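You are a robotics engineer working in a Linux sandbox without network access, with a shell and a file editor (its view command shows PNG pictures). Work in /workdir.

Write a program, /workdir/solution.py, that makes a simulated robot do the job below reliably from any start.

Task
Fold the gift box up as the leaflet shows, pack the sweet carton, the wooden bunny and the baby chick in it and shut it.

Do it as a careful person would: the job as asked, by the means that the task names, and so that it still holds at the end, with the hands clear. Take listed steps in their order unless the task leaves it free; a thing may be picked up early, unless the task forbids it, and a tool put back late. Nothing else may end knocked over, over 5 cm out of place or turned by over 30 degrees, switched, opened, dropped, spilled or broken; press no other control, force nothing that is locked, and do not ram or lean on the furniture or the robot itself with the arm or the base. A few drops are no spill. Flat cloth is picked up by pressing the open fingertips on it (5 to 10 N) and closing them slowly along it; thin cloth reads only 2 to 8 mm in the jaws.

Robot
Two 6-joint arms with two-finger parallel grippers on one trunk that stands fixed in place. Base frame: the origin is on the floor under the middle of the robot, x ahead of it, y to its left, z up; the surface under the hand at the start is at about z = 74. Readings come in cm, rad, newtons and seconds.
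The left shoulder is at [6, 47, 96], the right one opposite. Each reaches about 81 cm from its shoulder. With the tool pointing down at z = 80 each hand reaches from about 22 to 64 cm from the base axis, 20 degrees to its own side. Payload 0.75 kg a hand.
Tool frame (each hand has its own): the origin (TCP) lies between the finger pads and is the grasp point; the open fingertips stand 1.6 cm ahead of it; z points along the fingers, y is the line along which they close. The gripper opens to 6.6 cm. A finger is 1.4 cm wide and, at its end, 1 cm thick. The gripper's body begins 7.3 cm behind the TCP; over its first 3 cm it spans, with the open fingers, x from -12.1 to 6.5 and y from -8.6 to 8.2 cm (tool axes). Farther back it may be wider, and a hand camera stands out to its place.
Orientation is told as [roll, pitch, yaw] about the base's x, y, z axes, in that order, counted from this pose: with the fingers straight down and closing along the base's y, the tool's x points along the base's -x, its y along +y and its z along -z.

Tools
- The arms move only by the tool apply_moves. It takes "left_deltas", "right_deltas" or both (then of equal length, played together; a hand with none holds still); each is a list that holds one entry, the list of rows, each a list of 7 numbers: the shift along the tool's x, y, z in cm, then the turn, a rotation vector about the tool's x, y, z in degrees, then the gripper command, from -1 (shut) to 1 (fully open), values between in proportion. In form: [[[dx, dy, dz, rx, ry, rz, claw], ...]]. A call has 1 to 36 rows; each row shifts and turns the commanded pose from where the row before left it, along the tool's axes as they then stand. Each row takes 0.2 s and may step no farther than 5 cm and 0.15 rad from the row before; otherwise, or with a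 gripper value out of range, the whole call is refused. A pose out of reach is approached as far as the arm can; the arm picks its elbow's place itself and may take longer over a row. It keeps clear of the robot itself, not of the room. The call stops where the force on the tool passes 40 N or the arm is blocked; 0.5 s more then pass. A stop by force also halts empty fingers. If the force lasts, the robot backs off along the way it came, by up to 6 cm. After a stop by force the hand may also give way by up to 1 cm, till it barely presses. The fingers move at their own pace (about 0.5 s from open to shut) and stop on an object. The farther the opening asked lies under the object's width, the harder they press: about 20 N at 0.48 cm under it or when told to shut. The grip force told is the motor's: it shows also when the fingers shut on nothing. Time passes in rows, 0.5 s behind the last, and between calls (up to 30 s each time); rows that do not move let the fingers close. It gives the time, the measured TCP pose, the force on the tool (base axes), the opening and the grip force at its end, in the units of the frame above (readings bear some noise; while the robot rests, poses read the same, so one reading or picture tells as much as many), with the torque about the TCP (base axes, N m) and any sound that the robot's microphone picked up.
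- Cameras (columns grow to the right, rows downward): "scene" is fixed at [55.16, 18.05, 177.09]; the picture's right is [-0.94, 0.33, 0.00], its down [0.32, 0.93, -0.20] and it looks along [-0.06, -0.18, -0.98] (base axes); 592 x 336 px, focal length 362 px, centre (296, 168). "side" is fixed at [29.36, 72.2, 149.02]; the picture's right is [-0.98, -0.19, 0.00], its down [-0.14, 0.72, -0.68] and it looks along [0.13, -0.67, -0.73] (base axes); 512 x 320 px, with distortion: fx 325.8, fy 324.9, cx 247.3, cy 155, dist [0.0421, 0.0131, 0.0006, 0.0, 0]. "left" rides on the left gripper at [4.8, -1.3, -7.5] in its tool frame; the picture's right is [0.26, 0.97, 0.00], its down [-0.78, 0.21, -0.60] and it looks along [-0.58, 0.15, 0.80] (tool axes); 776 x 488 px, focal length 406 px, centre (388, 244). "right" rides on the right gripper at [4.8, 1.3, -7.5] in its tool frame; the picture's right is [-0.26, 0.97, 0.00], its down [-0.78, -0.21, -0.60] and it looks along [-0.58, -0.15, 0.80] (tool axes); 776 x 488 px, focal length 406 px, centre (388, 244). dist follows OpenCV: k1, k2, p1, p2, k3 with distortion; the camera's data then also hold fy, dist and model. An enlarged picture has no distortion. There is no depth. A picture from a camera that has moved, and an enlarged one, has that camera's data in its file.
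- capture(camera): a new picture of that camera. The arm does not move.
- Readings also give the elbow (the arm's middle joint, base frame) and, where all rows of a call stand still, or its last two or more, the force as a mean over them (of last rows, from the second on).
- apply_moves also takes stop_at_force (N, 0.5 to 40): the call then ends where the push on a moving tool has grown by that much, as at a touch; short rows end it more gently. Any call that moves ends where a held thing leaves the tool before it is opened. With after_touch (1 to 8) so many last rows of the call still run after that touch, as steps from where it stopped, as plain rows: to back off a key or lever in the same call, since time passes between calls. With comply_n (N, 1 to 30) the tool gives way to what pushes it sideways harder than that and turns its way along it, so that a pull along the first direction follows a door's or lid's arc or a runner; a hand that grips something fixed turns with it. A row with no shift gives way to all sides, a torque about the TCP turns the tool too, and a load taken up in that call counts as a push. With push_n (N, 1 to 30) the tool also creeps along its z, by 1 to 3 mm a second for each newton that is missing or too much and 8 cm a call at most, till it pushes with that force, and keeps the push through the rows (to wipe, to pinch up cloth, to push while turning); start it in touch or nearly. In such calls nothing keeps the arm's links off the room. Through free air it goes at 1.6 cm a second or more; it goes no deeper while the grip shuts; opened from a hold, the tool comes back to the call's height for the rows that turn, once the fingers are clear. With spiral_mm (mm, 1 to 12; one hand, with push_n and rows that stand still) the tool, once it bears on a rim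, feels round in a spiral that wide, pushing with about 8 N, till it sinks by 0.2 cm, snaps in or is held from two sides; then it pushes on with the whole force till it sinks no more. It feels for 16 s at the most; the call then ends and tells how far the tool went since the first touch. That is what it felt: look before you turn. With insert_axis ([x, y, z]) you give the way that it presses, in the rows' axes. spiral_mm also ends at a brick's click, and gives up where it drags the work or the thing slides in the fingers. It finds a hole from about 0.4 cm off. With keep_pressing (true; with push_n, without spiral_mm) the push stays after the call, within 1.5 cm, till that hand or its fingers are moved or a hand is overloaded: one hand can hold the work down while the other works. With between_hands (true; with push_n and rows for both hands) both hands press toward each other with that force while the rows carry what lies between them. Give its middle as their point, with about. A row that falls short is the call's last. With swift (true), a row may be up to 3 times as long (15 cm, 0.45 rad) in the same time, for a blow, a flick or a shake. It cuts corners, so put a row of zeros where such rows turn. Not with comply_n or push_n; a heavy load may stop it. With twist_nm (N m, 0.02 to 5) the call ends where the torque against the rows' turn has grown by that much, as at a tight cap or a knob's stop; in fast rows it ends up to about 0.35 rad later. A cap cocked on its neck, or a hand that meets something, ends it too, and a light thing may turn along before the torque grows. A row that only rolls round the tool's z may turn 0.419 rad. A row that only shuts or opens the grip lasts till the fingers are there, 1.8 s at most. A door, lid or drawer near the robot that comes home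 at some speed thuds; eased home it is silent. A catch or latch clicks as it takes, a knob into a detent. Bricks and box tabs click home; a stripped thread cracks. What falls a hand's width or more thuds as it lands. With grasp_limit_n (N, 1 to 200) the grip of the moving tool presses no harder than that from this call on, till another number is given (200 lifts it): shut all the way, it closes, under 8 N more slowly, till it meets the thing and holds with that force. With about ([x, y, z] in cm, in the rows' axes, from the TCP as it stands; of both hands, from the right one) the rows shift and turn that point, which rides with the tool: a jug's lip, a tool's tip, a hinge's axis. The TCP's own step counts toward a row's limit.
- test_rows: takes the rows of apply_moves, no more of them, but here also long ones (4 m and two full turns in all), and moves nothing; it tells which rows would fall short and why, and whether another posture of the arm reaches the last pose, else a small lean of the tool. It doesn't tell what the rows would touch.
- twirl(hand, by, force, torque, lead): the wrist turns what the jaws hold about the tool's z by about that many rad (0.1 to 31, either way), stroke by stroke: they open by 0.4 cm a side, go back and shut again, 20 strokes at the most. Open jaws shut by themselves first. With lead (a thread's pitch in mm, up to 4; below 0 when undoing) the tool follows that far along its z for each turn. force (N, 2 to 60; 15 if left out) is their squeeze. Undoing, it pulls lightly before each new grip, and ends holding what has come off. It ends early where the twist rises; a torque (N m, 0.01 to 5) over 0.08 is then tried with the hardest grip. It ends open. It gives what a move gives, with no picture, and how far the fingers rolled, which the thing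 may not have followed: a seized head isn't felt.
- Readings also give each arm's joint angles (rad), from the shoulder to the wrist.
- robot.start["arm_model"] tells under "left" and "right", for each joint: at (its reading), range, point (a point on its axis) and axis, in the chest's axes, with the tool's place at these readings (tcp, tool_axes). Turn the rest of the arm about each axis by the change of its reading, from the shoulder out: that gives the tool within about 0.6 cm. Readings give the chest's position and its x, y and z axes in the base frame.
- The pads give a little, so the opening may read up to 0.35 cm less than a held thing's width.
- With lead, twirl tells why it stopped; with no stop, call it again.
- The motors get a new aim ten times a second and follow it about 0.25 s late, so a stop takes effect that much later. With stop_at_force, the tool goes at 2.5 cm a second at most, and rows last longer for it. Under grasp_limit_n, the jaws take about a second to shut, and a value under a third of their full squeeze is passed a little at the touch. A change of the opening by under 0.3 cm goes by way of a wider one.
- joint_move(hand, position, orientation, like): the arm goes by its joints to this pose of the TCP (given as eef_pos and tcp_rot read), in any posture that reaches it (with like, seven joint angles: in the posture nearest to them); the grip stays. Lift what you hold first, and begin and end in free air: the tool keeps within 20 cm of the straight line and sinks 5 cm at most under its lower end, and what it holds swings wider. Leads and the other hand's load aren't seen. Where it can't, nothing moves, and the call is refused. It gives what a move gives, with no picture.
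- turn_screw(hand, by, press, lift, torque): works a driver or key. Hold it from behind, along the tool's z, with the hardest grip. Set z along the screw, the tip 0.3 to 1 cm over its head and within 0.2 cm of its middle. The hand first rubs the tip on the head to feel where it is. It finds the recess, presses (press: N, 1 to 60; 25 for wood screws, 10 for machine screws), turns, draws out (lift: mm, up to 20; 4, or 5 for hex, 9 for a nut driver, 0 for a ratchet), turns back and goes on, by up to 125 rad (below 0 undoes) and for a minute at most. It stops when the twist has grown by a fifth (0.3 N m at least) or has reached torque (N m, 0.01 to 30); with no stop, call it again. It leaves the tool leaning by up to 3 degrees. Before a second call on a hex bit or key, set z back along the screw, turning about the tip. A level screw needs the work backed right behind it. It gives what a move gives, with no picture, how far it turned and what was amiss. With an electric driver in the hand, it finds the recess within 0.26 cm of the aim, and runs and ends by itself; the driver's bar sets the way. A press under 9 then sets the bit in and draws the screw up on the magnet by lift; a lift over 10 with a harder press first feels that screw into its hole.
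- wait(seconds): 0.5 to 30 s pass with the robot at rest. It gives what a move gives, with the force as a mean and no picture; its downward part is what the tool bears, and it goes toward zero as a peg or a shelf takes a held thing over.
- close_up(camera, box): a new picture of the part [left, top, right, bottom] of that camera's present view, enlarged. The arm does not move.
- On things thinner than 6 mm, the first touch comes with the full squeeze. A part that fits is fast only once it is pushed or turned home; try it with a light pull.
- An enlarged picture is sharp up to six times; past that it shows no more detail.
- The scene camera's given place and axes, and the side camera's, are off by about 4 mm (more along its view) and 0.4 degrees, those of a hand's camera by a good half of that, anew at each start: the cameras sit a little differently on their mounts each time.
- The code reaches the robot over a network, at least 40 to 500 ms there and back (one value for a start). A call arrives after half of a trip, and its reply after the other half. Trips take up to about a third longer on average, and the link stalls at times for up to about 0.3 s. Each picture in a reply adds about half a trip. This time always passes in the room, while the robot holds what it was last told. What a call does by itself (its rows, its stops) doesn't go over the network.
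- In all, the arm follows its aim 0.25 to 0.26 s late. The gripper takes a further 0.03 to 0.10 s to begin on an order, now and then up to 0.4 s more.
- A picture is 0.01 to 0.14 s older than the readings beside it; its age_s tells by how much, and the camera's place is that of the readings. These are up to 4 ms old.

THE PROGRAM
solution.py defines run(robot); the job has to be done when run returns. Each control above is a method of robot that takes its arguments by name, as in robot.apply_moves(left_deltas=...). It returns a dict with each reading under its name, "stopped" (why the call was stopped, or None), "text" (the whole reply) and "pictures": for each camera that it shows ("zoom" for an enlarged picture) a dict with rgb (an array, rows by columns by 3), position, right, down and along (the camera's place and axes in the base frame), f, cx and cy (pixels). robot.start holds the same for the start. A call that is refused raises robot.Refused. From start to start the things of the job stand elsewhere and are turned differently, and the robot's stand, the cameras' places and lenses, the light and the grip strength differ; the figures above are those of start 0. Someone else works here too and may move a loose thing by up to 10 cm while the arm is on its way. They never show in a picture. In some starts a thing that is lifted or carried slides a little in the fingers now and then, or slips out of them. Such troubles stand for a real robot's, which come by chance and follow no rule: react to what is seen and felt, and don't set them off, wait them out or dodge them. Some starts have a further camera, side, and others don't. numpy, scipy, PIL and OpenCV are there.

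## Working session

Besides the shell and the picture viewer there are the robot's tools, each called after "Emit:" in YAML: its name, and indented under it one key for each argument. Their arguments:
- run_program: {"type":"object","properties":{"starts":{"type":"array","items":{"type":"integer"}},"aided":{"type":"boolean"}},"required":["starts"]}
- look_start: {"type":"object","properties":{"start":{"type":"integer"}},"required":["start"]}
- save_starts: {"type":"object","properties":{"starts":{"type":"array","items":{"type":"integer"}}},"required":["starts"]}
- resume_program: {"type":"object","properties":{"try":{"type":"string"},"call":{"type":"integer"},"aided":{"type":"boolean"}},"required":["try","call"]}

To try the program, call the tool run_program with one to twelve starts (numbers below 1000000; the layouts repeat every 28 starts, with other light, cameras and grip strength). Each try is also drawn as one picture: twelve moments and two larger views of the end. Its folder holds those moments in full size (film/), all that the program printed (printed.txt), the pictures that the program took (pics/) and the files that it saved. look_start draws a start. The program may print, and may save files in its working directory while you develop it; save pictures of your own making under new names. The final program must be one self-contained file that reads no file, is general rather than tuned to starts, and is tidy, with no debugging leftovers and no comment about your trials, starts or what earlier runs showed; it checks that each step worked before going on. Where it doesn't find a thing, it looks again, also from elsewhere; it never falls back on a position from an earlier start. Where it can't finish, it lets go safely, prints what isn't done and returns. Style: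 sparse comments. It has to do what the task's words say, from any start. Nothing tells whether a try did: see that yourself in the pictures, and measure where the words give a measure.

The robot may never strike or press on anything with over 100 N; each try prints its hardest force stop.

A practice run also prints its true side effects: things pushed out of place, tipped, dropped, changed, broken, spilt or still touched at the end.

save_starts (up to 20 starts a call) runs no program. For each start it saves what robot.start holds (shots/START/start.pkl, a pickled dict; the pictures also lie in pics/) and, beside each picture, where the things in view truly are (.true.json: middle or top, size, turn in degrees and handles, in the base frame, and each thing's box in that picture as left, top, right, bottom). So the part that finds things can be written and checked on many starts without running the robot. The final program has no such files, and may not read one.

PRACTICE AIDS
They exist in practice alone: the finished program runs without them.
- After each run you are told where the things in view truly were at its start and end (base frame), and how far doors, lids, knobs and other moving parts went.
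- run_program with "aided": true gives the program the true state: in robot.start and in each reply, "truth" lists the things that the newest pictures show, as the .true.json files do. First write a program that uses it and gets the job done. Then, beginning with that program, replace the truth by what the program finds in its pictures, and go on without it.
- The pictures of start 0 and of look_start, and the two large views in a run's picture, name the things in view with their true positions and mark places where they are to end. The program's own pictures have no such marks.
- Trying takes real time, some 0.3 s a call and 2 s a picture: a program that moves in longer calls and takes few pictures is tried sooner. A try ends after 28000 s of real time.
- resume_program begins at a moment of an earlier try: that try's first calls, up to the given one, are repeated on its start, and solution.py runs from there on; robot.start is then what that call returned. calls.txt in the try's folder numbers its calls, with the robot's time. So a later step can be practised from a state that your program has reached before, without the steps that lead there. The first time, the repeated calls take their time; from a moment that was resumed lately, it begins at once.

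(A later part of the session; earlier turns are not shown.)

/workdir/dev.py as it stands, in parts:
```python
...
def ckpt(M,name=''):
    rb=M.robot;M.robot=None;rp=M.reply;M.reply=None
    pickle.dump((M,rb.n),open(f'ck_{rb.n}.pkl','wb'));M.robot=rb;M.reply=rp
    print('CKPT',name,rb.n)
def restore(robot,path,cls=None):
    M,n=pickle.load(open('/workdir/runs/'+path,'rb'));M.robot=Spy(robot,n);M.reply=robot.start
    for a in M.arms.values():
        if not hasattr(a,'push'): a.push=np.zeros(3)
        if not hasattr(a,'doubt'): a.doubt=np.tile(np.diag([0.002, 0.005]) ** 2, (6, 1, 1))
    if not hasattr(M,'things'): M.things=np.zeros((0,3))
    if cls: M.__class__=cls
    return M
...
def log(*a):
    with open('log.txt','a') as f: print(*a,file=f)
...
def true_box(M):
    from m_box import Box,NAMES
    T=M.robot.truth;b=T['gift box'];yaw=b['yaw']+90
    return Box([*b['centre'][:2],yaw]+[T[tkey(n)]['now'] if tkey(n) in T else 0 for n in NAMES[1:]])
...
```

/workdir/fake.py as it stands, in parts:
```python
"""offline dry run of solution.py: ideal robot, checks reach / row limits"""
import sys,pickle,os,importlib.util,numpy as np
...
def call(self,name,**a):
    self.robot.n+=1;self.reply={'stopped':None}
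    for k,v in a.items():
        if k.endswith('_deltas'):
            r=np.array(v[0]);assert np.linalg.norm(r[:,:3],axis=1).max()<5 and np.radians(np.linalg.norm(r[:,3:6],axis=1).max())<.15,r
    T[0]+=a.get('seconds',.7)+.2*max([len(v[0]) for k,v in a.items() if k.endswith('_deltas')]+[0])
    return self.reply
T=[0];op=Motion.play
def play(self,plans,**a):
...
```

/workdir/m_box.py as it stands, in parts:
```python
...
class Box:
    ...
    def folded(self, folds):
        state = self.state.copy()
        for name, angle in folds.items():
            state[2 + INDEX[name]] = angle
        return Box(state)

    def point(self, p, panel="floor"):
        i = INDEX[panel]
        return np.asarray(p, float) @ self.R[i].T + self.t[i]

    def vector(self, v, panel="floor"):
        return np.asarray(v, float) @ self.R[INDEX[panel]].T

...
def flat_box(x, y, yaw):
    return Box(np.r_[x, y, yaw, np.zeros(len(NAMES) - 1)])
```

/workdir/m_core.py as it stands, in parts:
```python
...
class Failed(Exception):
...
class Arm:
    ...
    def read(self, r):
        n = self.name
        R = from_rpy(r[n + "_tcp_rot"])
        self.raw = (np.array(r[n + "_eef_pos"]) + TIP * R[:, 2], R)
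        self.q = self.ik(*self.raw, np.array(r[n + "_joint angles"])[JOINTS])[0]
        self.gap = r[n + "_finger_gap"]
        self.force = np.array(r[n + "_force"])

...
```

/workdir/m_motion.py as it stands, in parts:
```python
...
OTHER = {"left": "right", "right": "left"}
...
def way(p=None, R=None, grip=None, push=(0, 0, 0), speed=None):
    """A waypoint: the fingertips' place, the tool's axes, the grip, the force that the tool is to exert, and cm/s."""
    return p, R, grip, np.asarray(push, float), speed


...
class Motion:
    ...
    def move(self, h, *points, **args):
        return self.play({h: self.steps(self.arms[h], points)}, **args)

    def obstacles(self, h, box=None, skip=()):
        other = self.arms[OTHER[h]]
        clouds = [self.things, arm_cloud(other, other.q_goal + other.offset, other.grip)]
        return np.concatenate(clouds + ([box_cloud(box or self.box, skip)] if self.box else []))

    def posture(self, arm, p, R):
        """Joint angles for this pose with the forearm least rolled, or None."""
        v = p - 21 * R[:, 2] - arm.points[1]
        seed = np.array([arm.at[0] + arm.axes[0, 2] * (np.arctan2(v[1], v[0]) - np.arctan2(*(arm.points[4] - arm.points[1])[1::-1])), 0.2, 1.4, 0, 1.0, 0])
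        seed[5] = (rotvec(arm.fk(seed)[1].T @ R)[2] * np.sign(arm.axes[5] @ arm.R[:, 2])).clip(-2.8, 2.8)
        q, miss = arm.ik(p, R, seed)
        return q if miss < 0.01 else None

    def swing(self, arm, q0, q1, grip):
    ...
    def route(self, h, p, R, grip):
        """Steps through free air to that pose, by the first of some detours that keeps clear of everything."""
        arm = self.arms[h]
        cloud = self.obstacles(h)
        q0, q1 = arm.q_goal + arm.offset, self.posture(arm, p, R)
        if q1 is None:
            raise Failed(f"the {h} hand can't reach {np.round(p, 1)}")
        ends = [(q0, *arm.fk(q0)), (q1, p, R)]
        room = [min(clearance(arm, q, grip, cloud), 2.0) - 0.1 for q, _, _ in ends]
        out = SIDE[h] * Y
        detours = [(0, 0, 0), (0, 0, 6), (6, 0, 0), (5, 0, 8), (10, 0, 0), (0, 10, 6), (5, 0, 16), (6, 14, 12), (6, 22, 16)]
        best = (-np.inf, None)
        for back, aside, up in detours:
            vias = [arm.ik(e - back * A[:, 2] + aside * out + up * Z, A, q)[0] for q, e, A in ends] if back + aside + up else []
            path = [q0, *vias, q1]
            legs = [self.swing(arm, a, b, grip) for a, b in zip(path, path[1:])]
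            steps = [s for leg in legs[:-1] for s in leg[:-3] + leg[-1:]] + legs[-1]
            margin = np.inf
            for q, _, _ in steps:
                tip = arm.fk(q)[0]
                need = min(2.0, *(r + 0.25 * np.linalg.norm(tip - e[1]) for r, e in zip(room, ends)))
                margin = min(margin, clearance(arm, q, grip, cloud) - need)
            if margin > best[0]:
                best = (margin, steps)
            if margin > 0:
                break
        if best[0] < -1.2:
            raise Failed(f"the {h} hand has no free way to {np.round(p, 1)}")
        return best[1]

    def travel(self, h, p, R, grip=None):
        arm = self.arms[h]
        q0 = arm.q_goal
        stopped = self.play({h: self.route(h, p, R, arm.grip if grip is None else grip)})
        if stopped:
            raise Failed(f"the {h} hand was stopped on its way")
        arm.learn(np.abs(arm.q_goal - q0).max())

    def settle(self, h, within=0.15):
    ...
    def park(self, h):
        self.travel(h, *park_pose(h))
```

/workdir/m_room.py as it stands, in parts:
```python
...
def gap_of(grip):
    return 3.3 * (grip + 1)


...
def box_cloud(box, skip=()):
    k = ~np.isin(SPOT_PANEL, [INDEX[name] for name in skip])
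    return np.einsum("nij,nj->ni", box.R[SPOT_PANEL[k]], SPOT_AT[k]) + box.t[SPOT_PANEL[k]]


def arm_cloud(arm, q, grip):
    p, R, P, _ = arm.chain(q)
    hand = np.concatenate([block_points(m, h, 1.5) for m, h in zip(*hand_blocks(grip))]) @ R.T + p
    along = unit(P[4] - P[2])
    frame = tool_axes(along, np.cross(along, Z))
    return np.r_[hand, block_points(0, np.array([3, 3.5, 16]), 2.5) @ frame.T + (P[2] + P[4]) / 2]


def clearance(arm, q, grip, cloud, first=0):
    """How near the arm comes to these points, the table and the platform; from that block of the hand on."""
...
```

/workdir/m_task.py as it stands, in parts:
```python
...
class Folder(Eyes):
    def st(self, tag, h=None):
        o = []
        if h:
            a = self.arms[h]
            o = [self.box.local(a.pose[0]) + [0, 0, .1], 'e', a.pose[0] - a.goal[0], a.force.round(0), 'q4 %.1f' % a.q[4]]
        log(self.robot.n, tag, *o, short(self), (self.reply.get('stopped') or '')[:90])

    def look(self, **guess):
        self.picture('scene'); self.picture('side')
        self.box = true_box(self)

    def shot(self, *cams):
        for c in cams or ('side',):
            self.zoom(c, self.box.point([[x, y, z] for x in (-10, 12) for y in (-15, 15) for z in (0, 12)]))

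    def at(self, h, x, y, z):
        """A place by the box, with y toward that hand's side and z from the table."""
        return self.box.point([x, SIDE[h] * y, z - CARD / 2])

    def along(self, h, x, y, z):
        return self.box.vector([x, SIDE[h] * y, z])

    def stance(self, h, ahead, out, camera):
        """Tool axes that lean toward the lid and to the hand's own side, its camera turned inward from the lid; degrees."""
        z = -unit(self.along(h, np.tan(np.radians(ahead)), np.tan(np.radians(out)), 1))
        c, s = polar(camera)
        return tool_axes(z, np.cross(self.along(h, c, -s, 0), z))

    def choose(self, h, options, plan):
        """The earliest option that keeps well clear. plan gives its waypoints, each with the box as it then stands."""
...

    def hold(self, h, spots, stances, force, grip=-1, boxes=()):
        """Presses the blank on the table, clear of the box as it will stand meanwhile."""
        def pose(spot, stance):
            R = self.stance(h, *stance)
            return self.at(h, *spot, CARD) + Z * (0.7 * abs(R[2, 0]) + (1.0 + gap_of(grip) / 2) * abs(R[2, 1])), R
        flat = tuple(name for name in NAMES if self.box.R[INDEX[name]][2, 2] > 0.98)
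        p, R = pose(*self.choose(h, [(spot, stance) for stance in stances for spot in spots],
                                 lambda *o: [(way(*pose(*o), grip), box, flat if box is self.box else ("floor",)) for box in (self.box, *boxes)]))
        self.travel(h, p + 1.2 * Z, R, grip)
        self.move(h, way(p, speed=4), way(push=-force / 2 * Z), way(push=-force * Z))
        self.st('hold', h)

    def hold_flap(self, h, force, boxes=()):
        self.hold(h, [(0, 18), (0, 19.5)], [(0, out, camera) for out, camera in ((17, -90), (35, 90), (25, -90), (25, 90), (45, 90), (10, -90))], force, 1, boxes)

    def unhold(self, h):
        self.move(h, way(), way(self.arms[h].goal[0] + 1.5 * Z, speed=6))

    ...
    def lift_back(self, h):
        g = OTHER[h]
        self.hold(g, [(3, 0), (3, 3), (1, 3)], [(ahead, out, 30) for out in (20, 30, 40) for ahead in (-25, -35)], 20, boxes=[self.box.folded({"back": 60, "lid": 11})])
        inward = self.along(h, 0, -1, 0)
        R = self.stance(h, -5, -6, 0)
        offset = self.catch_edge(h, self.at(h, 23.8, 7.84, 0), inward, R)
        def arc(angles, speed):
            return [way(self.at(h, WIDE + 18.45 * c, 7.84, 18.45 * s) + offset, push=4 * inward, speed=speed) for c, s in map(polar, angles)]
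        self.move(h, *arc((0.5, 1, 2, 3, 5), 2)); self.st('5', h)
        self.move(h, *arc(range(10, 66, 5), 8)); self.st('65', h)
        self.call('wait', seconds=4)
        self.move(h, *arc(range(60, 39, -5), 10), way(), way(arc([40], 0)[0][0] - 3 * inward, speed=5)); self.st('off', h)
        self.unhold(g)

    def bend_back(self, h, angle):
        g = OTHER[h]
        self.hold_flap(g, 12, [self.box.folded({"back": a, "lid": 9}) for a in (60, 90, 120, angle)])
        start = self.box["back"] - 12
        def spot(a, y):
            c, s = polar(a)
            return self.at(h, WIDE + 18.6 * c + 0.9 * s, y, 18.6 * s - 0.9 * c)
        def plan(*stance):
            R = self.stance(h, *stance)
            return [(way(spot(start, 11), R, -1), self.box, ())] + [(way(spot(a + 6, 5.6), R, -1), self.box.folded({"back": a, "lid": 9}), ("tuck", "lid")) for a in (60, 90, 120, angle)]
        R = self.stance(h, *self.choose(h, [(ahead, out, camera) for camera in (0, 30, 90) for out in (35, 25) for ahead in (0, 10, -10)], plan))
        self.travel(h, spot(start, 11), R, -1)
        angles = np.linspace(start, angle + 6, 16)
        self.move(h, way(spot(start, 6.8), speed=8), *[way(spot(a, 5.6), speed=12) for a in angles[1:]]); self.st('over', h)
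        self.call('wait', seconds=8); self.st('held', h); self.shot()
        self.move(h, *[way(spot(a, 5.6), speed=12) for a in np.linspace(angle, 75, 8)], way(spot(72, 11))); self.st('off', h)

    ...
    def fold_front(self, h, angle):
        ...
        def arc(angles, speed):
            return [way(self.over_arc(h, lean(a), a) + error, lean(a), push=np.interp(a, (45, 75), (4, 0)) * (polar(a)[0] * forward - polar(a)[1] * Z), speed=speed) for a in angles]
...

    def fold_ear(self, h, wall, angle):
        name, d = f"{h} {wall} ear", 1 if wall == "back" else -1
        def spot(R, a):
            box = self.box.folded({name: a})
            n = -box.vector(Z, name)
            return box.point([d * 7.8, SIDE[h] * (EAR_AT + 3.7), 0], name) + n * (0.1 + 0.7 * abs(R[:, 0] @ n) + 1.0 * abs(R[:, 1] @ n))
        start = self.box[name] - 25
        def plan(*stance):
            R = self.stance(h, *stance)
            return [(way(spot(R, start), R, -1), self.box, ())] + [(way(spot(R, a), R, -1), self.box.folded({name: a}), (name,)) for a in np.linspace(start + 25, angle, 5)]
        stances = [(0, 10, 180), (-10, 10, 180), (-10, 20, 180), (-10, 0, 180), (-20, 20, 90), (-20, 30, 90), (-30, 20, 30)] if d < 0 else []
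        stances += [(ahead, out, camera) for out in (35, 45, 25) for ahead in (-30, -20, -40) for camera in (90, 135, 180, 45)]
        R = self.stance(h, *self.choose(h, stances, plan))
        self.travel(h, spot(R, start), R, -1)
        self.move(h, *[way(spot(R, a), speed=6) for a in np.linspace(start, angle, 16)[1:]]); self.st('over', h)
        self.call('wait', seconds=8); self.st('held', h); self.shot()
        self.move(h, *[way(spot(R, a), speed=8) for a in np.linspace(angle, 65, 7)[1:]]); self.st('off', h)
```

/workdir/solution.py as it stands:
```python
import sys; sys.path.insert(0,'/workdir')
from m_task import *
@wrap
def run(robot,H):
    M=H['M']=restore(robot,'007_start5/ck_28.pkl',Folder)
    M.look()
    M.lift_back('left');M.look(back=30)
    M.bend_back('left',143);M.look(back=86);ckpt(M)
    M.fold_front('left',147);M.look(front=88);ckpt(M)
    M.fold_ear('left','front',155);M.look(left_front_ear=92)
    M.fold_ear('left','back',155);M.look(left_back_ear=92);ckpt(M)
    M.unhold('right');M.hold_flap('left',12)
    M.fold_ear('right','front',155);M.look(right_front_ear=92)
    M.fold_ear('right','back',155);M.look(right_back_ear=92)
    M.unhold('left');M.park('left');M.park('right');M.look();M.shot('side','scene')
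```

```bash
cd /workdir && python - <<'E'
s=open('m_task.py').read()
s=s.replace("""        self.move(h, *arc(range(10, 66, 5), 8)); self.st('65', h)
        self.call('wait', seconds=4)
        self.move(h, *arc(range(60, 39, -5), 10), way(), way(arc([40], 0)[0][0] - 3 * inward, speed=5)); self.st('off', h)
""","""        self.move(h, *arc(range(10, 46, 5), 8)); self.st('45', h)
        self.call('wait', seconds=6); self.st('held', h)
        self.move(h, *arc(range(40, 29, -5), 10), way(), way(arc([30], 0)[0][0] - 3 * inward, speed=5)); self.st('off', h)
""")
s=s.replace("""        start = self.box["back"] - 12
""","""        start = max(self.box["back"] - 12, 6)
""")
a=s.index("    def fold_ear")
s=s[:a]+'''    def fold_ear(self, h, wall, angle):
        name, d = f"{h} {wall} ear", 1 if wall == "back" else -1
        start = self.box[name] - 22
        def pose(a, first, last):
            R = self.stance(h, *(np.array(first) + np.subtract(last, first) * np.clip((a - 20) / 90, 0, 1)))
            box = self.box.folded({name: a})
            n = -box.vector(Z, name)
            return box.point([d * 8.0, SIDE[h] * (EAR_AT + 3.7), 0], name) + n * (0.1 + 0.7 * abs(R[:, 0] @ n) + 1.0 * abs(R[:, 1] @ n)), R
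        def plan(*option):
            return [(way(*pose(start, *option), -1), self.box, ())] + [(way(*pose(a, *option), -1), self.box.folded({name: a}), (name,)) for a in np.linspace(start + 22, angle, 7)]
        options = [((-5, out, camera), (5, out, camera)) for camera in (180, 90, 135, -90) for out in (10, 20, 30)] if d < 0 else []
        options += [((5 * d, out, camera), (-ahead * d, last, camera)) for out, last in ((45, 35), (45, 20), (55, 35)) for ahead in (25, 35) for camera in (90, 135, 180, 45)]
        option = self.choose(h, options, plan)
        self.travel(h, *pose(start, *option), -1)
        self.move(h, *[way(*pose(a, *option), speed=6) for a in np.linspace(start, angle, 16)[1:]]); self.st('over', h)
        self.call('wait', seconds=8); self.st('held', h); self.shot()
        self.move(h, *[way(*pose(a, *option), speed=8) for a in np.linspace(angle, 65, 7)[1:]]); self.st('off', h)
'''
open('m_task.py','w').write(s)
open('solution.py','w').write('''import sys; sys.path.insert(0,'/workdir')
from m_task import *
@wrap
def run(robot,H):
    M=H['M']=restore(robot,'007_start5/ck_28.pkl',Folder)
    M.look()
    M.lift_back('left');M.look(back=20);ckpt(M)
    assert M.box['back']>14
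    M.bend_back('left',143);M.look(back=86);ckpt(M)
    assert M.box['back']>70
    M.fold_front('left',147);M.look(front=88);ckpt(M)
    assert M.box['front']>70
    M.fold_ear('left','back',155);M.look(left_back_ear=92)
    M.fold_ear('left','front',155);M.look(left_front_ear=92);ckpt(M)
    M.unhold('right');M.hold_flap('left',12)
    M.fold_ear('right','back',155);M.look(right_back_ear=92)
    M.fold_ear('right','front',155);M.look(right_front_ear=92)
    M.unhold('left');M.park('left');M.park('right');M.look();M.shot('side','scene')
''')
E
time python fake.py 2>&1 | grep -v "^[0-9]* [lr] " 
```

```text
   chose right ((3, 0), (-25, 20, 30)) 1.5
CKPT  38
   chose right ((0, 19.5), (0, 17, -90)) 1.5
   chose left (0, 35, 0) 1.5
CKPT  44
CKPT  52
Traceback (most recent call last):
  File "/workdir/dev.py", line 42, in run
    try: f(robot,H)
         ~^^^^^^^^^
  File "/workdir/solution.py", line 13, in run
    M.fold_ear('left','back',155);M.look(left_back_ear=92)
    ~~~~~~~~~~^^^^^^^^^^^^^^^^^^^
  File "/workdir/m_task.py", line 158, in fold_ear
    option = self.choose(h, options, plan)
  File "/workdir/m_task.py", line 59, in choose
    raise Failed(f"the {h} hand finds no room to work")
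m_core.Failed: the left hand finds no room to work

CKPT end 52
time [86.5]
real	0m4.745s
user	0m4.268s
sys	0m0.431s
```

```bash
cd /workdir && cat > why.py <<'E'
"""patch Folder.choose so that a failure prints each option's worst clearance"""
import m_task
from m_task import *
oc=Folder.choose
def choose(self,h,options,plan):
    try: return oc(self,h,options,plan)
    except Failed:
        arm=self.arms[h]
        for option in options[:14]:
            q=None;o=[]
            for (p,R,grip,*_),box,touched in plan(*option):
                q,miss=(self.posture(arm,p,R),0) if q is None else arm.ik(p,R,q)
                if q is None or miss>.01: o.append('X');break
                lim=np.minimum(q-arm.limits[:,0],arm.limits[:,1]-q)
                c=min(clearance(arm,q,grip,self.obstacles(h,box,touched),2),clearance(arm,q,grip,self.obstacles(h,box),6))
                who=''
                if c<0.3:
                    cs={n:clearance(arm,q,grip,box_cloud(box,[m for m in NAMES if m!=n]),6 if n in touched else 2) for n in NAMES}
                    cs['env']=clearance(arm,q,grip,np.zeros((0,3)),2)-.001
                    oa=self.arms[OTHER[h]];cs['arm']=clearance(arm,q,grip,arm_cloud(oa,oa.q_goal+oa.offset,oa.grip),2)
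                    who=min(cs,key=cs.get).replace('left ','l').replace('right ','r').replace(' ','')
                o.append('%.1f%s'%(c,who)+(' L%d'%lim.argmin() if lim.min()<.12 else '')+(' q2' if q[2]<.42 else ''))
            print(option,' | '.join(o))
        raise
Folder.choose=choose
E
sed -i 's/^T=\[0\];op=Motion.play/import why\nT=[0];op=Motion.play/' fake.py; python fake.py 2>&1 | grep -v "^[0-9]* [lr] " | head -30
```

```text
   chose right ((3, 0), (-25, 20, 30)) 1.5
CKPT  38
   chose right ((0, 19.5), (0, 17, -90)) 1.5
   chose left (0, 35, 0) 1.5
CKPT  44
CKPT  52
((5, 45, 90), (-25, 35, 90)) 1.0 | 1.9 | 2.0 | 1.6 | 0.1lwing | X
((5, 45, 135), (-25, 35, 135)) X
((5, 45, 180), (-25, 35, 180)) X
((5, 45, 45), (-25, 35, 45)) -0.1lwing | 0.5 | 1.4 | 1.5 | 1.2 | 1.2 | -0.1tuck | -1.1tuck
((5, 45, 90), (-35, 35, 90)) 1.0 | 1.9 | 2.0 | 1.6 | X
((5, 45, 135), (-35, 35, 135)) X
((5, 45, 180), (-35, 35, 180)) X
((5, 45, 45), (-35, 35, 45)) -0.1lwing | 0.5 | 1.4 | 1.7 | 1.8 | X
((5, 45, 90), (-25, 20, 90)) 1.0 | 1.9 | 1.8 | 1.2 | -0.8lwing | -0.2lwing | -0.2lwing | -0.6lwing
((5, 45, 135), (-25, 20, 135)) X
((5, 45, 180), (-25, 20, 180)) X
((5, 45, 45), (-25, 20, 45)) -0.1lwing | 0.5 | 1.3 | 0.9 | -0.3tuck | -0.2tuck | -0.1tuck | -0.7tuck
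((5, 45, 90), (-35, 20, 90)) 1.0 | 1.9 | 1.8 | 1.3 | X
((5, 45, 135), (-35, 20, 135)) X
Traceback (most recent call last):
  File "/workdir/dev.py", line 42, in run
    try: f(robot,H)
         ~^^^^^^^^^
  File "/workdir/solution.py", line 13, in run
    M.fold_ear('left','back',155);M.look(left_back_ear=92)
    ~~~~~~~~~~^^^^^^^^^^^^^^^^^^^
  File "/workdir/m_task.py", line 158, in fold_ear
    option = self.choose(h, options, plan)
  File "/workdir/why.py", line 6, in choose
```

```bash
cd /workdir && python - <<'E'
s=open('m_task.py').read()
a=s.index("    def choose");b=s.index("    def hold(")
s=s[:a]+'''    def choose(self, h, seeds, spread, plan, tries=200):
        """Numbers near one of the seeds for which the plan keeps well clear.

        plan gives waypoints, each with the box as it then stands and the panels that the fingers are to touch."""
        arm, clouds, rng = self.arms[h], {}, np.random.default_rng(0)

        def room(option, floor):
            least, q = 1.5, None
            for (p, R, grip, *_), box, touched in plan(*option):
                q, miss = self.posture(arm, p, R) if q is None else arm.ik(p, R, q)
                key = (box.state.tobytes(), touched)
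                if key not in clouds:
                    clouds[key] = self.obstacles(h, box, touched), self.obstacles(h, box)
                ease = min(8 * np.abs(q - arm.limits.T).min() - 1.2, 8 * (q[2] - 0.4), 6 * abs(q[4]) - 0.5) - 2 * miss
                least = min(least, ease, clearance(arm, q, grip, clouds[key][0], 2), clearance(arm, q, grip, clouds[key][1], 6))
                if least < floor:
                    break
            return least
        best = (-np.inf,)
        for seed in np.array(seeds, float):
            step, score = np.zeros(len(seed)), room(seed, -np.inf)
            for n in range(tries if score < 1.4 else 0):
                trial = step + rng.normal(size=len(seed)) * (rng.random(len(seed)) < 0.5) * (0.8, 0.25)[n % 2]
                cost = 0.1 * trial @ trial
                if 1.5 - cost > score and (value := room(seed + trial * spread, score + cost) - cost) > score:
                    step, score = trial, value
            if score > best[0]:
                best = (score, score + 0.1 * step @ step, seed + step * spread)
            if best[0] > 0.9:
                break
        log('   chose', h, best[2].round(1), 'room %.1f score %.1f' % (best[1], best[0]))
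        if best[1] < -0.3:
            raise Failed(f"the {h} hand finds no room to work")
        return best[2]

    def hold(self, h, seeds, spread, force, grip=-1, boxes=()):
        """Presses the blank on the table, clear of the box as it will stand meanwhile. A seed is a place and a stance."""
        def pose(x, y, *stance):
            R = self.stance(h, *stance)
            return self.at(h, x, y, CARD) + Z * (0.7 * abs(R[2, 0]) + (1.0 + gap_of(grip) / 2) * abs(R[2, 1])), R
        flat = tuple(name for name in NAMES if self.box.R[INDEX[name]][2, 2] > 0.98)
        p, R = pose(*self.choose(h, seeds, spread, lambda *o: [(way(*pose(*o), grip), box, flat if box is self.box else ("floor",)) for box in (self.box, *boxes)]))
        self.travel(h, p + 1.2 * Z, R, grip)
        self.move(h, way(p, speed=4), way(push=-force / 2 * Z), way(push=-force * Z))
        self.st('hold', h)

    def hold_flap(self, h, force, boxes=()):
        self.hold(h, [(0, 18.5, 0, 17, -90), (0, 18.5, 0, 35, 90)], (0, 0.5, 0, 8, 0), force, 1, boxes)

'''+s[s.index("    def unhold"):]
s=s.replace("""self.hold(g, [(3, 0), (3, 3), (1, 3)], [(ahead, out, 30) for out in (20, 30, 40) for ahead in (-25, -35)], 20, boxes=[self.box.folded({"back": 60, "lid": 11})])""",
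"""self.hold(g, [(3, 0, -25, 20, 30)], (0.7, 2, 8, 8, 20), 20, boxes=[self.box.folded({"back": 45, "lid": 11})])""")
s=s.replace("""[(ahead, out, camera) for camera in (0, 30, 90) for out in (35, 25) for ahead in (0, 10, -10)], plan)""","""[(0, 35, 0)], (8, 5, 25), plan)""")
a=s.index("        options = [((-5");b=s.index("        self.travel(h, *pose(start")
s=s[:a]+'''        seeds = [(5, 45, 80, -25, 25, 80)] if d > 0 else [(-5, 15, 150, 5, 15, 150), (-5, 15, 90, 5, 15, 90)]
        option = self.choose(h, seeds, (10, 10, 30) * 2, plan)
'''+s[b:]
s=s.replace("""        def pose(a, first, last):
            R = self.stance(h, *(np.array(first) + np.subtract(last, first) * np.clip((a - 20) / 90, 0, 1)))""","""        def pose(a, *option):
            R = self.stance(h, *(np.interp(a, (20, 140), ends) for ends in zip(option[:3], option[3:])))""")
open('m_task.py','w').write(s)
s=open('m_motion.py').read()
s=s.replace('''        """Joint angles for this pose with the forearm least rolled, or None."""''','''        """Joint angles for this pose with the forearm least rolled, and by how much they miss it."""''')
s=s.replace("""        q, miss = arm.ik(p, R, seed)
        return q if miss < 0.01 else None
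""","""        return arm.ik(p, R, seed)
""")
s=s.replace("""        q0, q1 = arm.q_goal + arm.offset, self.posture(arm, p, R)
        if q1 is None:""","""        q0, (q1, miss) = arm.q_goal + arm.offset, self.posture(arm, p, R)
        if miss > 0.02:""")
open('m_motion.py','w').write(s)
open('why.py','w').write('''"""patch Folder.choose so that it prints the worst clearance along the chosen plan"""
import m_task,os
from m_task import *
oc=Folder.choose
def explain(self,h,option,plan):
    arm=self.arms[h];q=None;o=[]
    for (p,R,grip,*_),box,touched in plan(*option):
        q,miss=self.posture(arm,p,R) if q is None else arm.ik(p,R,q)
        if miss>.02: o.append('X');continue
        lim=np.minimum(q-arm.limits[:,0],arm.limits[:,1]-q)
        c=min(clearance(arm,q,grip,self.obstacles(h,box,touched),2),clearance(arm,q,grip,self.obstacles(h,box),6))
        who=''
        if c<1:
            cs={n:clearance(arm,q,grip,box_cloud(box,[m for m in NAMES if m!=n]),6 if n in touched else 2) for n in NAMES}
            cs['env']=clearance(arm,q,grip,self.things,2)-.001
            oa=self.arms[OTHER[h]];cs['arm']=clearance(arm,q,grip,arm_cloud(oa,oa.q_goal+oa.offset,oa.grip),2)+.001
            who=min(cs,key=cs.get).replace('left ','l').replace('right ','r').replace(' ','')
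        o.append('%.1f%s'%(c,who)+(' L%d'%lim.argmin() if lim.min()<.3 else '')+(' q2' if q[2]<.55 else '')+(' S%.2f'%q[4] if abs(q[4])<.33 else ''))
    print('      ',' | '.join(o))
def choose(self,h,seeds,spread,plan,**k):
    try: r=oc(self,h,seeds,spread,plan,tries=int(os.environ.get('TRIES',200)))
    except Failed:
        for s in seeds: explain(self,h,s,plan)
        raise
    if not any(np.allclose(r,s) for s in seeds): explain(self,h,r,plan)
    return r
Folder.choose=choose
''')
E
time python fake.py 2>&1 | grep -v "^[0-9]* [lr] " | head -40
```

```text
   chose right [  2.9   0.8 -25.4  25.7  30.5] room 1.5 score 1.4
       1.7 | 1.7
CKPT  38
   chose right [  0.   18.5   0.   18.2 -90. ] room 1.5 score 1.5
       2.3 | 2.2 | 2.2 | 1.6 | 2.2
   chose left [-4.  33.7  0.2] room 1.3 score 1.3
       2.3 | 3.3 | 4.0 | 3.9 | 3.4 S0.30
CKPT  44
CKPT  52
   chose left [  3.7  44.   89.5 -28.6  21.   53. ] room -0.2 score -0.3
       0.9lbackear | 1.8 | 1.8 | 1.1 | 0.5tuck | 0.1lwing S0.13 | -0.1lwing S-0.10 | -0.2lwing S-0.18
Traceback (most recent call last):
  File "/workdir/dev.py", line 42, in run
    try: f(robot,H)
         ~^^^^^^^^^
  File "/workdir/solution.py", line 13, in run
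    M.fold_ear('left','back',155);M.look(left_back_ear=92)
    ~~~~~~~~~~^^^^^^^^^^^^^^^^^^^
  File "/workdir/m_task.py", line 168, in fold_ear
    self.move(h, *[way(*pose(a, *option), speed=6) for a in np.linspace(start, angle, 16)[1:]]); self.st('over', h)
    ~~~~~~~~~^^^^^^^^^^^^^^^^^^^^^^^^^^^^^^^^^^^^^^^^^^^^^^^^^^^^^^^^^^^^^^^^^^^^^^^^^^^^^^^^^^
  File "/workdir/m_motion.py", line 78, in move
    return self.play({h: self.steps(self.arms[h], points)}, **args)
                         ~~~~~~~~~~^^^^^^^^^^^^^^^^^^^^^^
  File "/workdir/m_motion.py", line 44, in steps
    raise Failed(f"the {arm.name} hand can't reach {np.round(b[0], 1)}")
m_core.Failed: the left hand can't reach [36.6 15.5 77. ]

CKPT end 53
time [91.6]
real	0m14.663s
user	0m14.367s
sys	0m0.367s
```

```bash
cd /workdir && cat > srch.py <<'E'
"""offline search: best numbers for a plan over several box places (CMA-like)"""
import sys,os,pickle;sys.path.insert(0,'/workdir');os.chdir('/tmp/fk')
from m_task import *
import why
class R0: start={};Refused=Exception
def setup(x,y,folds,yaw=0):
    M=restore(R0(),'007_start5/ck_28.pkl',Folder);M.box=flat_box(x,y,yaw).folded(folds)
    for a in M.arms.values(): a.offset*=0
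    return M
def room(M,h,plan,option,cl,cap=2):
    arm=M.arms[h];q=None;o=[]
    for (p,R,grip,*_),box,touched in plan(*option):
        q0=q;q,miss=M.posture(arm,p,R) if q is None else arm.ik(p,R,q)
        key=(box.state.tobytes(),touched)
        if key not in cl: cl[key]=M.obstacles(h,box,touched),M.obstacles(h,box)
        ease=min(8*np.abs(q-arm.limits.T).min()-1.2,8*(q[2]-.4),6*abs(q[4])-.5)-2*miss
        o.append(min(cap,ease,clearance(arm,q,grip,cl[key][0],2),clearance(arm,q,grip,cl[key][1],6)))
    return min(o)+.15*np.mean(o)
def search(cases,seed,spread,gens=14,pop=30,pen=.02,rs=0):
    rng=np.random.default_rng(rs);m=np.zeros(len(seed));s=np.ones(len(seed));cl=[{} for c in cases];best=(-9,)
    for g in range(gens):
        T=m+s*rng.normal(size=(pop,len(seed)))
        v=np.array([min(room(M,h,pl,seed+t*np.array(spread),c) for (M,h,pl),c in zip(cases,cl))-pen*t@t for t in T])
        k=np.argsort(-v)[:7];
        if v[k[0]]>best[0]: best=(v[k[0]],seed+T[k[0]]*np.array(spread))
        s=.6*s+.4*np.sqrt(((T[k]-m)**2).mean(0));m=T[k].mean(0)
    print('%.2f'%best[0],best[1].round(1).tolist())
    for M,h,pl in cases: why.explain(M,h,best[1],pl)
    return best[1]
E
cat > s1.py <<'E'
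from srch import *
def mk(M,h,end=145):
    name=f'{h} back ear'
    def pose(a,*o):
        R=M.stance(h,*(np.interp(a,(0,70,end),e) for e in zip(o[:3],o[3:6],o[6:9])))
        box=M.box.folded({name:a});n=-box.vector(Z,name)
        return box.point([WIDE+3.0,SIDE[h]*(EAR_AT+3.9),0],name)+n*(.1+.7*abs(R[:,0]@n)+abs(R[:,1]@n)),R
    return lambda *o:[(way(*pose(-20,*o),-1),M.box,())]+[(way(*pose(a,*o),-1),M.box.folded({name:a}),(name,)) for a in np.linspace(0,end,7)]
h=sys.argv[1]
for x,y in((35,15),(35,4)):
  M=setup(x,y,{'back':88,'front':88})
  for seed in ([5,45,90,-10,35,110,-28,5,150],[5,45,60,-20,40,60,-40,10,40],[5,45,90,0,55,90,-15,60,90]):
    search([(M,h,mk(M,h))],np.array(seed,float),(12,12,30)*3,gens=10,pop=24)
E
(python s1.py left > /tmp/l.txt & python s1.py right > /tmp/r.txt; wait; cat /tmp/l.txt; echo; cat /tmp/r.txt)
```

```text
0.08 [7.1, 48.5, 59.5, -21.8, 10.0, 9.6, -31.2, 3.8, 136.6]
       0.9lbackear | 1.9 | 0.5lwing | 0.6lwing S0.32 | 0.4tuck S0.15 | 0.3lwing S0.22 | 0.7lwing S0.31 | 1.1
0.24 [6.7, 38.7, 77.2, -16.2, 39.0, 41.0, -34.6, -9.6, 72.3]
       1.0lwing | 1.0 | 1.6 | 1.7 | 1.6 | 0.3tuck S0.11 | 0.6lwing S-0.31 | 1.1
0.88 [1.7, 49.2, 62.2, -4.4, 44.9, 69.3, -24.7, 54.9, 66.3]
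       0.8lbackear | 1.8 | 2.2 | 2.2 | 1.5 | 0.9lwing | 0.9lwing | 0.8lwing
0.07 [0.1, 48.9, 61.8, -15.8, 29.9, 76.1, -43.9, -14.8, 169.9]
       0.7lbackear | 1.8 | 2.2 | 1.5 | 0.3lwing S0.19 | 0.1lwing S0.27 | 0.7front | 0.1env
0.48 [14.1, 51.9, 64.7, -21.0, 31.6, 53.9, -42.0, -6.5, 36.3]
       1.1 | 1.7 | 1.8 | 1.6 | 1.0 S0.17 | 1.1 S-0.21 | 0.7front | 0.4front
0.65 [8.1, 47.4, 77.9, -20.0, 45.7, 48.7, -16.0, 63.4, 78.3]
       1.1 | 1.8 | 2.4 | 2.6 | 2.5 | 1.7 | 0.6lwing | 0.5lwing

0.78 [7.1, 47.1, 68.8, -30.3, 25.4, 101.8, -37.7, 17.9, 162.5]
       1.0 L1 | 1.7 | 1.8 | 0.8rwing S0.24 | 1.0 | 1.2 | 0.7rfrontear | 0.8env L1
0.71 [3.0, 49.1, 53.3, -22.7, 32.7, 42.4, -40.3, 12.7, 67.0]
       0.7rbackear | 1.8 | 1.6 | 1.9 S0.25 | 1.4 S0.19 | 1.6 | 1.0rfrontear | 0.7rfrontear L1
0.86 [3.4, 42.8, 68.8, -4.4, 48.9, 66.9, -27.7, 62.6, 69.8]
       0.9rbackear | 1.3 | 2.2 | 2.3 | 1.9 | 1.4 | 0.9rwing | 0.7rfrontear
0.61 [17.6, 46.2, 105.2, -29.8, 17.5, 67.7, -37.9, 16.3, 189.2]
       1.5 | 2.8 | 1.3 | 1.0rwing S0.24 | 0.9rwing | 1.4 | 0.7env | 0.7env
0.56 [-5.2, 52.3, 80.5, -23.6, 39.5, 7.3, -40.5, -10.6, -18.7]
       0.8rbackear | 2.7 | 2.3 | 2.5 | 2.8 S0.21 | 2.2 S-0.27 | 1.1 | 0.6front
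0.82 [13.3, 51.7, 62.5, -13.5, 42.0, 50.9, -23.3, 59.7, 73.1]
       1.1 | 1.7 | 1.8 | 2.2 | 1.8 | 1.3 | 0.8rwing | 0.7rwing
```

```bash
cd /workdir && python - <<'E'
s=open('m_task.py').read()
s=s.replace("np.interp(a, (20, 140), ends)","np.interp(a, (55, 145), ends)")
s=s.replace("[d * 8.0, SIDE[h] * (EAR_AT + 3.7), 0]","[d * 8.3, SIDE[h] * (EAR_AT + 3.9), 0]")
s=s.replace("[(5, 45, 80, -25, 25, 80)]","[(3, 47, 65, -25, 58, 68)]")
s=s.replace("[(-5, 15, 150, 5, 15, 150), (-5, 15, 90, 5, 15, 90)]","[(-5, 20, 150, 0, 20, 150), (-5, 25, 90, -5, 25, 90)]")
open('m_task.py','w').write(s)
E
sed -i "s/'back',155/'back',148/" solution.py; time python fake.py 2>&1 | grep -v "^[0-9]* [lr] " | tail -n +8 | head -40
```

```text
CKPT  44
CKPT  52
   chose left [  3.3  44.3  85.9 -23.8  59.4  70.1] room 1.0 score 1.0
       1.1 | 2.2 | 2.3 | 1.9 | 1.6 | 1.6 | 1.3 | 1.0
   chose left [ -5.1  22.3 150.    0.3  20.8 161.8] room 0.7 score 0.6
       0.7lfrontear S0.21 | 2.5 L5 S0.23 | 3.0 S0.27 | 2.9 S0.30 | 1.6 | 0.8lwing | 0.9lwing | 0.7front
CKPT  60
   chose left [  0.   18.5   0.   17.  -90. ] room 1.5 score 1.5
   chose right [  3.3  44.3  85.9 -23.8  59.4  70.1] room 1.0 score 1.0
       1.1 | 2.2 | 2.3 | 1.9 | 1.6 | 1.6 | 1.3 | 1.0
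   chose right [-11.2  19.8 145.    0.3  19.6 178.9] room 1.0 score 0.8
       1.0rfrontear | 2.8 | 2.8 | 2.7 | 2.2 | 1.3 | 1.3 | 1.0front
CKPT end 75
time [186.20000000000002]
real	0m48.040s
user	0m47.805s
sys	0m0.380s
```

```bash
cd /workdir && python - <<'E'
s=open('m_task.py').read()
s=s.replace("range(tries if score < 1.4 else 0)","range(tries if score < 0.8 else 0)").replace("tries=200","tries=100")
s=s.replace("if best[0] > 0.9:","if best[0] > 0.5:")
s=s.replace("[(3, 47, 65, -25, 58, 68)]","[(3, 45, 82, -24, 59, 70)]")
s=s.replace("[(-5, 20, 150, 0, 20, 150), (-5, 25, 90, -5, 25, 90)]","[(-8, 18, 145, 0, 20, 170), (-5, 25, 90, -5, 25, 90)]")
open('m_task.py','w').write(s)
E
```

```text
(no output)
```

Emit:
resume_program:
  try: "007_start5"
  call: 28
  aided: true

```text
start 5: the program ran to its end; ended at 93 s after 17 calls; force stops 0; side effects: none; picture: runs/018_start5/film.png
truly, at the start (base frame, cm): gift box middle [34.9, 8.1, 74.1], turned -87.0 degrees; sweet carton middle [54.2, -16.2, 75.5], turned -12.0 degrees; gift box inside top [35.3, 8.1, 74.2], turned -87.0 degrees; wooden bunny middle [52.9, -24.3, 75.3], turned -102.0 degrees; baby chick middle [50.8, -32.0, 76.1], turned -12.0 degrees; gift box right inner wall middle [35.8, -10.4, 74.1], turned to 0.0 degrees (shut 90.0, open 0.0); gift box right wall top middle [35.6, -7.2, 74.1], turned to 0.0 degrees (shut 90.0, open 0.0); gift box right outer wall middle [35.5, -4.0, 74.1], turned to -0.0 degrees (shut 90.0, open 0.0); gift tray middle [52.5, -24.0, 74.5], turned -12.0 degrees; gift box right back ear middle [43.6, -2.7, 74.1], turned to 0.0 degrees (shut 90.0, open 0.0); gift box right front ear middle [27.2, -3.5, 74.1], turned to -0.0 degrees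 (shut 90.0, open 0.0); gift box front wall middle [26.6, 7.7, 74.1], turned to 0.0 degrees (shut 90.0, open 0.0); gift box right lid wing middle [52.1, -1.6, 74.1], turned to 0.0 degrees (shut 90.0, open 0.0); gift box left front ear middle [26.2, 18.9, 74.1], turned to -0.0 degrees (shut 90.0, open 0.0); gift box left outer wall middle [34.3, 20.2, 74.1], turned to -0.0 degrees (shut 90.0, open 0.0); gift box back wall middle [43.2, 8.5, 74.1], turned to -0.0 degrees (shut 90.0, open 0.0)
truly, at the end (base frame, cm): gift box middle [34.9, 8.1, 74.1], turned -87.0 degrees; sweet carton middle [54.2, -16.2, 75.5], turned -12.0 degrees; gift box inside top [35.3, 8.1, 74.2], turned -87.0 degrees; wooden bunny middle [52.9, -24.3, 75.3], turned -102.0 degrees; baby chick middle [50.8, -32.0, 76.1], turned -12.0 degrees; gift box back wall middle [43.2, 8.5, 74.1], turned to 0.0 degrees (shut 90.0, open 0.0); gift box front wall middle [26.6, 7.7, 74.1], turned to 0.0 degrees (shut 90.0, open 0.0); gift box left lid wing middle [51.1, 19.3, 74.1], turned to 0.0 degrees (shut 90.0, open 0.0); gift box right outer wall middle [35.4, -4.0, 74.1], turned to 0.0 degrees (shut 90.0, open 0.0); gift box right back ear middle [43.6, -2.7, 74.1], turned to 0.0 degrees (shut 90.0, open 0.0); gift box left outer wall middle [34.3, 20.2, 74.1], turned to 0.0 degrees (shut 90.0, open 0.0); gift box left back ear middle [42.5, 19.6, 74.1], turned to 0.0 degrees (shut 90.0, open 0.0); gift box lid middle [51.4, 8.8, 74.1], turned to 0.3 degrees (shut 90.0, open 0.0); gift box right front ear middle [27.2, -3.5, 74.1], turned to 0.0 degrees (shut 90.0, open 0.0); gift box right wall top middle [35.6, -7.2, 74.1], turned to -0.0 degrees (shut 90.0, open 0.0); gift box left front ear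 middle [26.2, 18.9, 74.1], turned to 0.0 degrees (shut 90.0, open 0.0)
truly, parts that move: gift box right inner wall turns from 90 (shut) to 0 (open) degrees: 0 at the start, 0 to 0 on the way, 0 at the end; gift box right wall top turns from 90 (shut) to 0 (open) degrees: 0 at the start, 0 to 0 on the way, -0 at the end; gift box right outer wall turns from 90 (shut) to 0 (open) degrees: -0 at the start, -0 to -0 on the way, 0 at the end; gift box right back ear turns from 90 (shut) to 0 (open) degrees: 0 at the start, 0 to 0 on the way, 0 at the end; gift box right front ear turns from 90 (shut) to 0 (open) degrees: -0 at the start, -0 to -0 on the way, 0 at the end; gift box front wall turns from 90 (shut) to 0 (open) degrees: 0 at the start, 0 to 0 on the way, 0 at the end; gift box right lid wing turns from 90 (shut) to 0 (open) degrees: 0 at the start, 0 to 0 on the way, 0 at the end; gift box left front ear turns from 90 (shut) to 0 (open) degrees: -0 at the start, -0 to -0 on the way, 0 at the end
CKPT  45
Traceback (most recent call last):
  File "/workdir/dev.py", line 42, in run
    try: f(robot,H)
         ~^^^^^^^^^
  File "solution.py", line 8, in run
    assert M.box['back']>14
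           ^^^^^^^^^^^^^^^^
AssertionError

CKPT end 45
```

```bash
cd /workdir && ./lg
```

```text
/workdir/runs/018_start5
   chose right [  3.   0. -25.  20.  30.] room 1.0 score 1.0
32 hold [3.17 0.09 0.78] e [0.17 0.1  0.14] [ 1. -1. 21.] q4 0.6 F-0 B0 L-0 T? l:e0,0 s0,-0,0 w? r:e0,0 s0,-0,? w? [34.9, 8.1, 74.1] 3 t0 
37 down [23.96  9.32  0.26] e [ 0.17 -0.11  0.09] [ 2. -2. 11.] q4 1.3 F-0 B0 L-0 T-0 l:e0,0 s0,-0,0 w-0 r:e0,0 s0,-0,? w? [34.9, 8.1, 74.1] 3 t0 
38 caught [23.6   8.37  0.25] e [-0.17 -0.48 -0.  ] [-5.  6.  2.] q4 1.3 F0 B0 L-0 T0 l:e0,0 s0,-0,0 w0 r:e0,0 s0,-0,? w? [34.9, 8.1, 74.1] 3 t0 
39 5 [22.43  6.91  1.5 ] e [-1.2  -1.99 -0.37] [ 4. -2. -2.] q4 1.4 F0 B0 L0 T-1 l:e0,0 s0,-0,0 w0 r:e0,0 s0,-0,? w? [34.9, 8.1, 74.1] 3 t0 
40 45 [17.51  7.54 13.23] e [-0.81 -1.34 -0.07] [ 6. -4. -2.] q4 1.4 F0 B0 L0 T-1 l:e0,0 s0,-0,0 w0 r:e0,0 s0,-0,? w? [34.9, 8.1, 74.1] 3 t0 
41 held [17.48  7.52 13.34] e [-0.85 -1.37  0.04] [ 4. -3. -1.] q4 1.4 F0 B0 L0 T-1 l:e0,0 s0,-0,0 w0 r:e0,0 s0,-0,? w? [34.9, 8.1, 74.1] 3 t0 
42 off [21.31 12.05  9.3 ] e [-0.03  0.21 -0.18] [ 6. -4. -1.] q4 1.3 F0 B0 L0 T-1 l:e0,0 s0,-0,0 w0 r:e0,0 s0,-0,? w? [34.9, 8.1, 74.1] 3 t0 
10:17:40
```

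```bash
cd /workdir && cat > solution.py <<'E'
import sys; sys.path.insert(0,'/workdir')
from m_task import *
@wrap
def run(robot,H):
    M=H['M']=restore(robot,'007_start5/ck_28.pkl',Folder)
    M.look();h='left';arm=M.arms[h]
    M.hold('right',[(3, 0, -25, 20, 30)], (0.7, 2, 8, 8, 20), 20)
    def rep():
        b=true_box(M);e=b.point([23.8,7.84,0],'tuck');p,R=arm.pose
        c=p-1.0*R[:,1]*np.sign(R[:,1]@Y)
        return '%5.2f %5.2f %5.2f (%.1f)'%(*M.box.vector(np.eye(3))@(c-e+[0,0,.1]),e[2]-74.1)
    for lean,out in((-6,-6),(-2,-2),(-3,15)):
      for P in(1.5,2.5,4,6):
        for rpt in range(2):
          M.box=flat_box(*true_box(M).state[:3])
          inward=M.along(h,0,-1,0);S=lambda o:M.stance(h,0,o,0)
          def tip(z,o,dz=0):
              R=S(o);return M.at(h,WIDE+np.sqrt(18.45**2-z*z),7.84,z+dz)+1.0*R[:,1]*np.sign(R[:,1]@Y),R
          p,R=tip(0,lean)
          M.travel(h,p-.6*inward+Z,R,-1);M.settle(h)
          M.move(h,way(p-.6*inward,speed=3),way(push=-5*Z))
          dz=arm.pose[0][2]-p[2];o=[rep()]
          M.move(h,way(*tip(0,lean,dz),push=P*inward-1.5*Z,speed=1.5),way(push=P*inward));o+=[rep()]
          M.move(h,*[way(*tip(z,np.interp(z,(0,1.2),(lean,out)),dz),push=P*inward,speed=2) for z in(.15,.3,.6,.9,1.2,1.5)]);o+=[rep()]
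          M.move(h,*[way(*tip(z,out,dz),push=P*inward,speed=5) for z in(2.5,4,5)]);o+=[rep()]
          log(lean,out,P,' | '.join(o))
          M.move(h,way(*tip(1.5,lean),push=P*inward,speed=8),way(),way(tip(1.5,lean)[0]-1.2*inward))
E
python -c "import mujoco" 2>&1 | tail -1
```

```text
(no output)
```

Emit:
resume_program:
  try: "007_start5"
  call: 28
  aided: true

```text
start 5: the program ran to its end; ended at 68 s after 4 calls; force stops 0; side effects: gift box is still touched; picture: runs/019_start5/film.png
truly, at the start (base frame, cm): gift box middle [34.9, 8.1, 74.1], turned -87.0 degrees; sweet carton middle [54.2, -16.2, 75.5], turned -12.0 degrees; gift box inside top [35.3, 8.1, 74.2], turned -87.0 degrees; wooden bunny middle [52.9, -24.3, 75.3], turned -102.0 degrees; baby chick middle [50.8, -32.0, 76.1], turned -12.0 degrees; gift box right inner wall middle [35.8, -10.4, 74.1], turned to 0.0 degrees (shut 90.0, open 0.0); gift box right wall top middle [35.6, -7.2, 74.1], turned to 0.0 degrees (shut 90.0, open 0.0); gift box right outer wall middle [35.5, -4.0, 74.1], turned to -0.0 degrees (shut 90.0, open 0.0); gift tray middle [52.5, -24.0, 74.5], turned -12.0 degrees; gift box right back ear middle [43.6, -2.7, 74.1], turned to 0.0 degrees (shut 90.0, open 0.0); gift box right front ear middle [27.2, -3.5, 74.1], turned to -0.0 degrees (shut 90.0, open 0.0); gift box front wall middle [26.6, 7.7, 74.1], turned to 0.0 degrees (shut 90.0, open 0.0); gift box right lid wing middle [52.1, -1.6, 74.1], turned to 0.0 degrees (shut 90.0, open 0.0); gift box left front ear middle [26.2, 18.9, 74.1], turned to -0.0 degrees (shut 90.0, open 0.0); gift box left outer wall middle [34.3, 20.2, 74.1], turned to -0.0 degrees (shut 90.0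, open 0.0); gift box back wall middle [43.2, 8.5, 74.1], turned to -0.0 degrees (shut 90.0, open 0.0)
truly, at the end (base frame, cm): gift box middle [34.9, 8.1, 74.1], turned -87.0 degrees; sweet carton middle [54.2, -16.2, 75.5], turned -12.0 degrees; gift box inside top [35.3, 8.1, 74.2], turned -87.0 degrees; wooden bunny middle [52.9, -24.3, 75.3], turned -102.0 degrees; baby chick middle [50.8, -32.0, 76.1], turned -12.0 degrees; gift box back wall middle [43.2, 8.5, 74.1], turned to 0.0 degrees (shut 90.0, open 0.0); gift box front wall middle [26.6, 7.7, 74.1], turned to -0.0 degrees (shut 90.0, open 0.0); gift box right outer wall middle [35.5, -4.0, 74.1], turned to 0.0 degrees (shut 90.0, open 0.0); gift box right back ear middle [43.6, -2.7, 74.1], turned to 0.0 degrees (shut 90.0, open 0.0); gift box left outer wall middle [34.3, 20.2, 74.1], turned to 0.0 degrees (shut 90.0, open 0.0); gift box left back ear middle [42.5, 19.7, 74.1], turned to 0.0 degrees (shut 90.0, open 0.0); gift box lid middle [51.5, 8.9, 74.1], turned to -0.0 degrees (shut 90.0, open 0.0); gift box right front ear middle [27.2, -3.5, 74.1], turned to 0.0 degrees (shut 90.0, open 0.0); gift box right wall top middle [35.6, -7.2, 74.1], turned to -0.0 degrees (shut 90.0, open 0.0); gift box left front ear middle [26.2, 18.9, 74.1], turned to 0.0 degrees (shut 90.0, open 0.0); gift box left wall top middle [34.2, 23.4, 74.1], turned to -0.0 degrees (shut 90.0, open 0.0)
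truly, parts that move: gift box right inner wall turns from 90 (shut) to 0 (open) degrees: 0 at the start, 0 to 0 on the way, 0 at the end; gift box right wall top turns from 90 (shut) to 0 (open) degrees: 0 at the start, 0 to 0 on the way, -0 at the end; gift box right outer wall turns from 90 (shut) to 0 (open) degrees: -0 at the start, -0 to -0 on the way, 0 at the end; gift box right back ear turns from 90 (shut) to 0 (open) degrees: 0 at the start, 0 to 0 on the way, 0 at the end; gift box right front ear turns from 90 (shut) to 0 (open) degrees: -0 at the start, -0 to -0 on the way, 0 at the end; gift box front wall turns from 90 (shut) to 0 (open) degrees: 0 at the start, 0 to 0 on the way, -0 at the end; gift box right lid wing turns from 90 (shut) to 0 (open) degrees: 0 at the start, 0 to 0 on the way, 0 at the end; gift box left front ear turns from 90 (shut) to 0 (open) degrees: -0 at the start, -0 to -0 on the way, 0 at the end
Traceback (most recent call last):
  File "/workdir/dev.py", line 42, in run
    try: f(robot,H)
         ~^^^^^^^^^
  File "solution.py", line 20, in run
    M.travel(h,p-.6*inward+Z,R,-1);M.settle(h)
    ~~~~~~~~^^^^^^^^^^^^^^^^^^^^^^
  File "/workdir/m_motion.py", line 134, in travel
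    stopped = self.play({h: self.route(h, p, R, arm.grip if grip is None else grip)})
                            ~~~~~~~~~~^^^^^^^^^^^^^^^^^^^^^^^^^^^^^^^^^^^^^^^^^^^^^
  File "/workdir/m_motion.py", line 107, in route
    raise Failed(f"the {h} hand can't reach {np.round(p, 1)}")
m_core.Failed: the left hand can't reach [58.2 18.8 75.1]

CKPT end 32
```

```bash
cd /workdir && ./lg
```

```text
/workdir/runs/019_start5
   chose right [  3.   0. -25.  20.  30.] room 1.0 score 1.0
32 hold [3.11 0.15 0.78] e [0.11 0.16 0.15] [ 2.  2. 20.] q4 0.6 F-0 B0 L-0 T? l:e0,0 s0,-0,0 w? r:e0,0 s0,-0,? w? [34.9, 8.1, 74.1] 3 t0 
10:20:21
```

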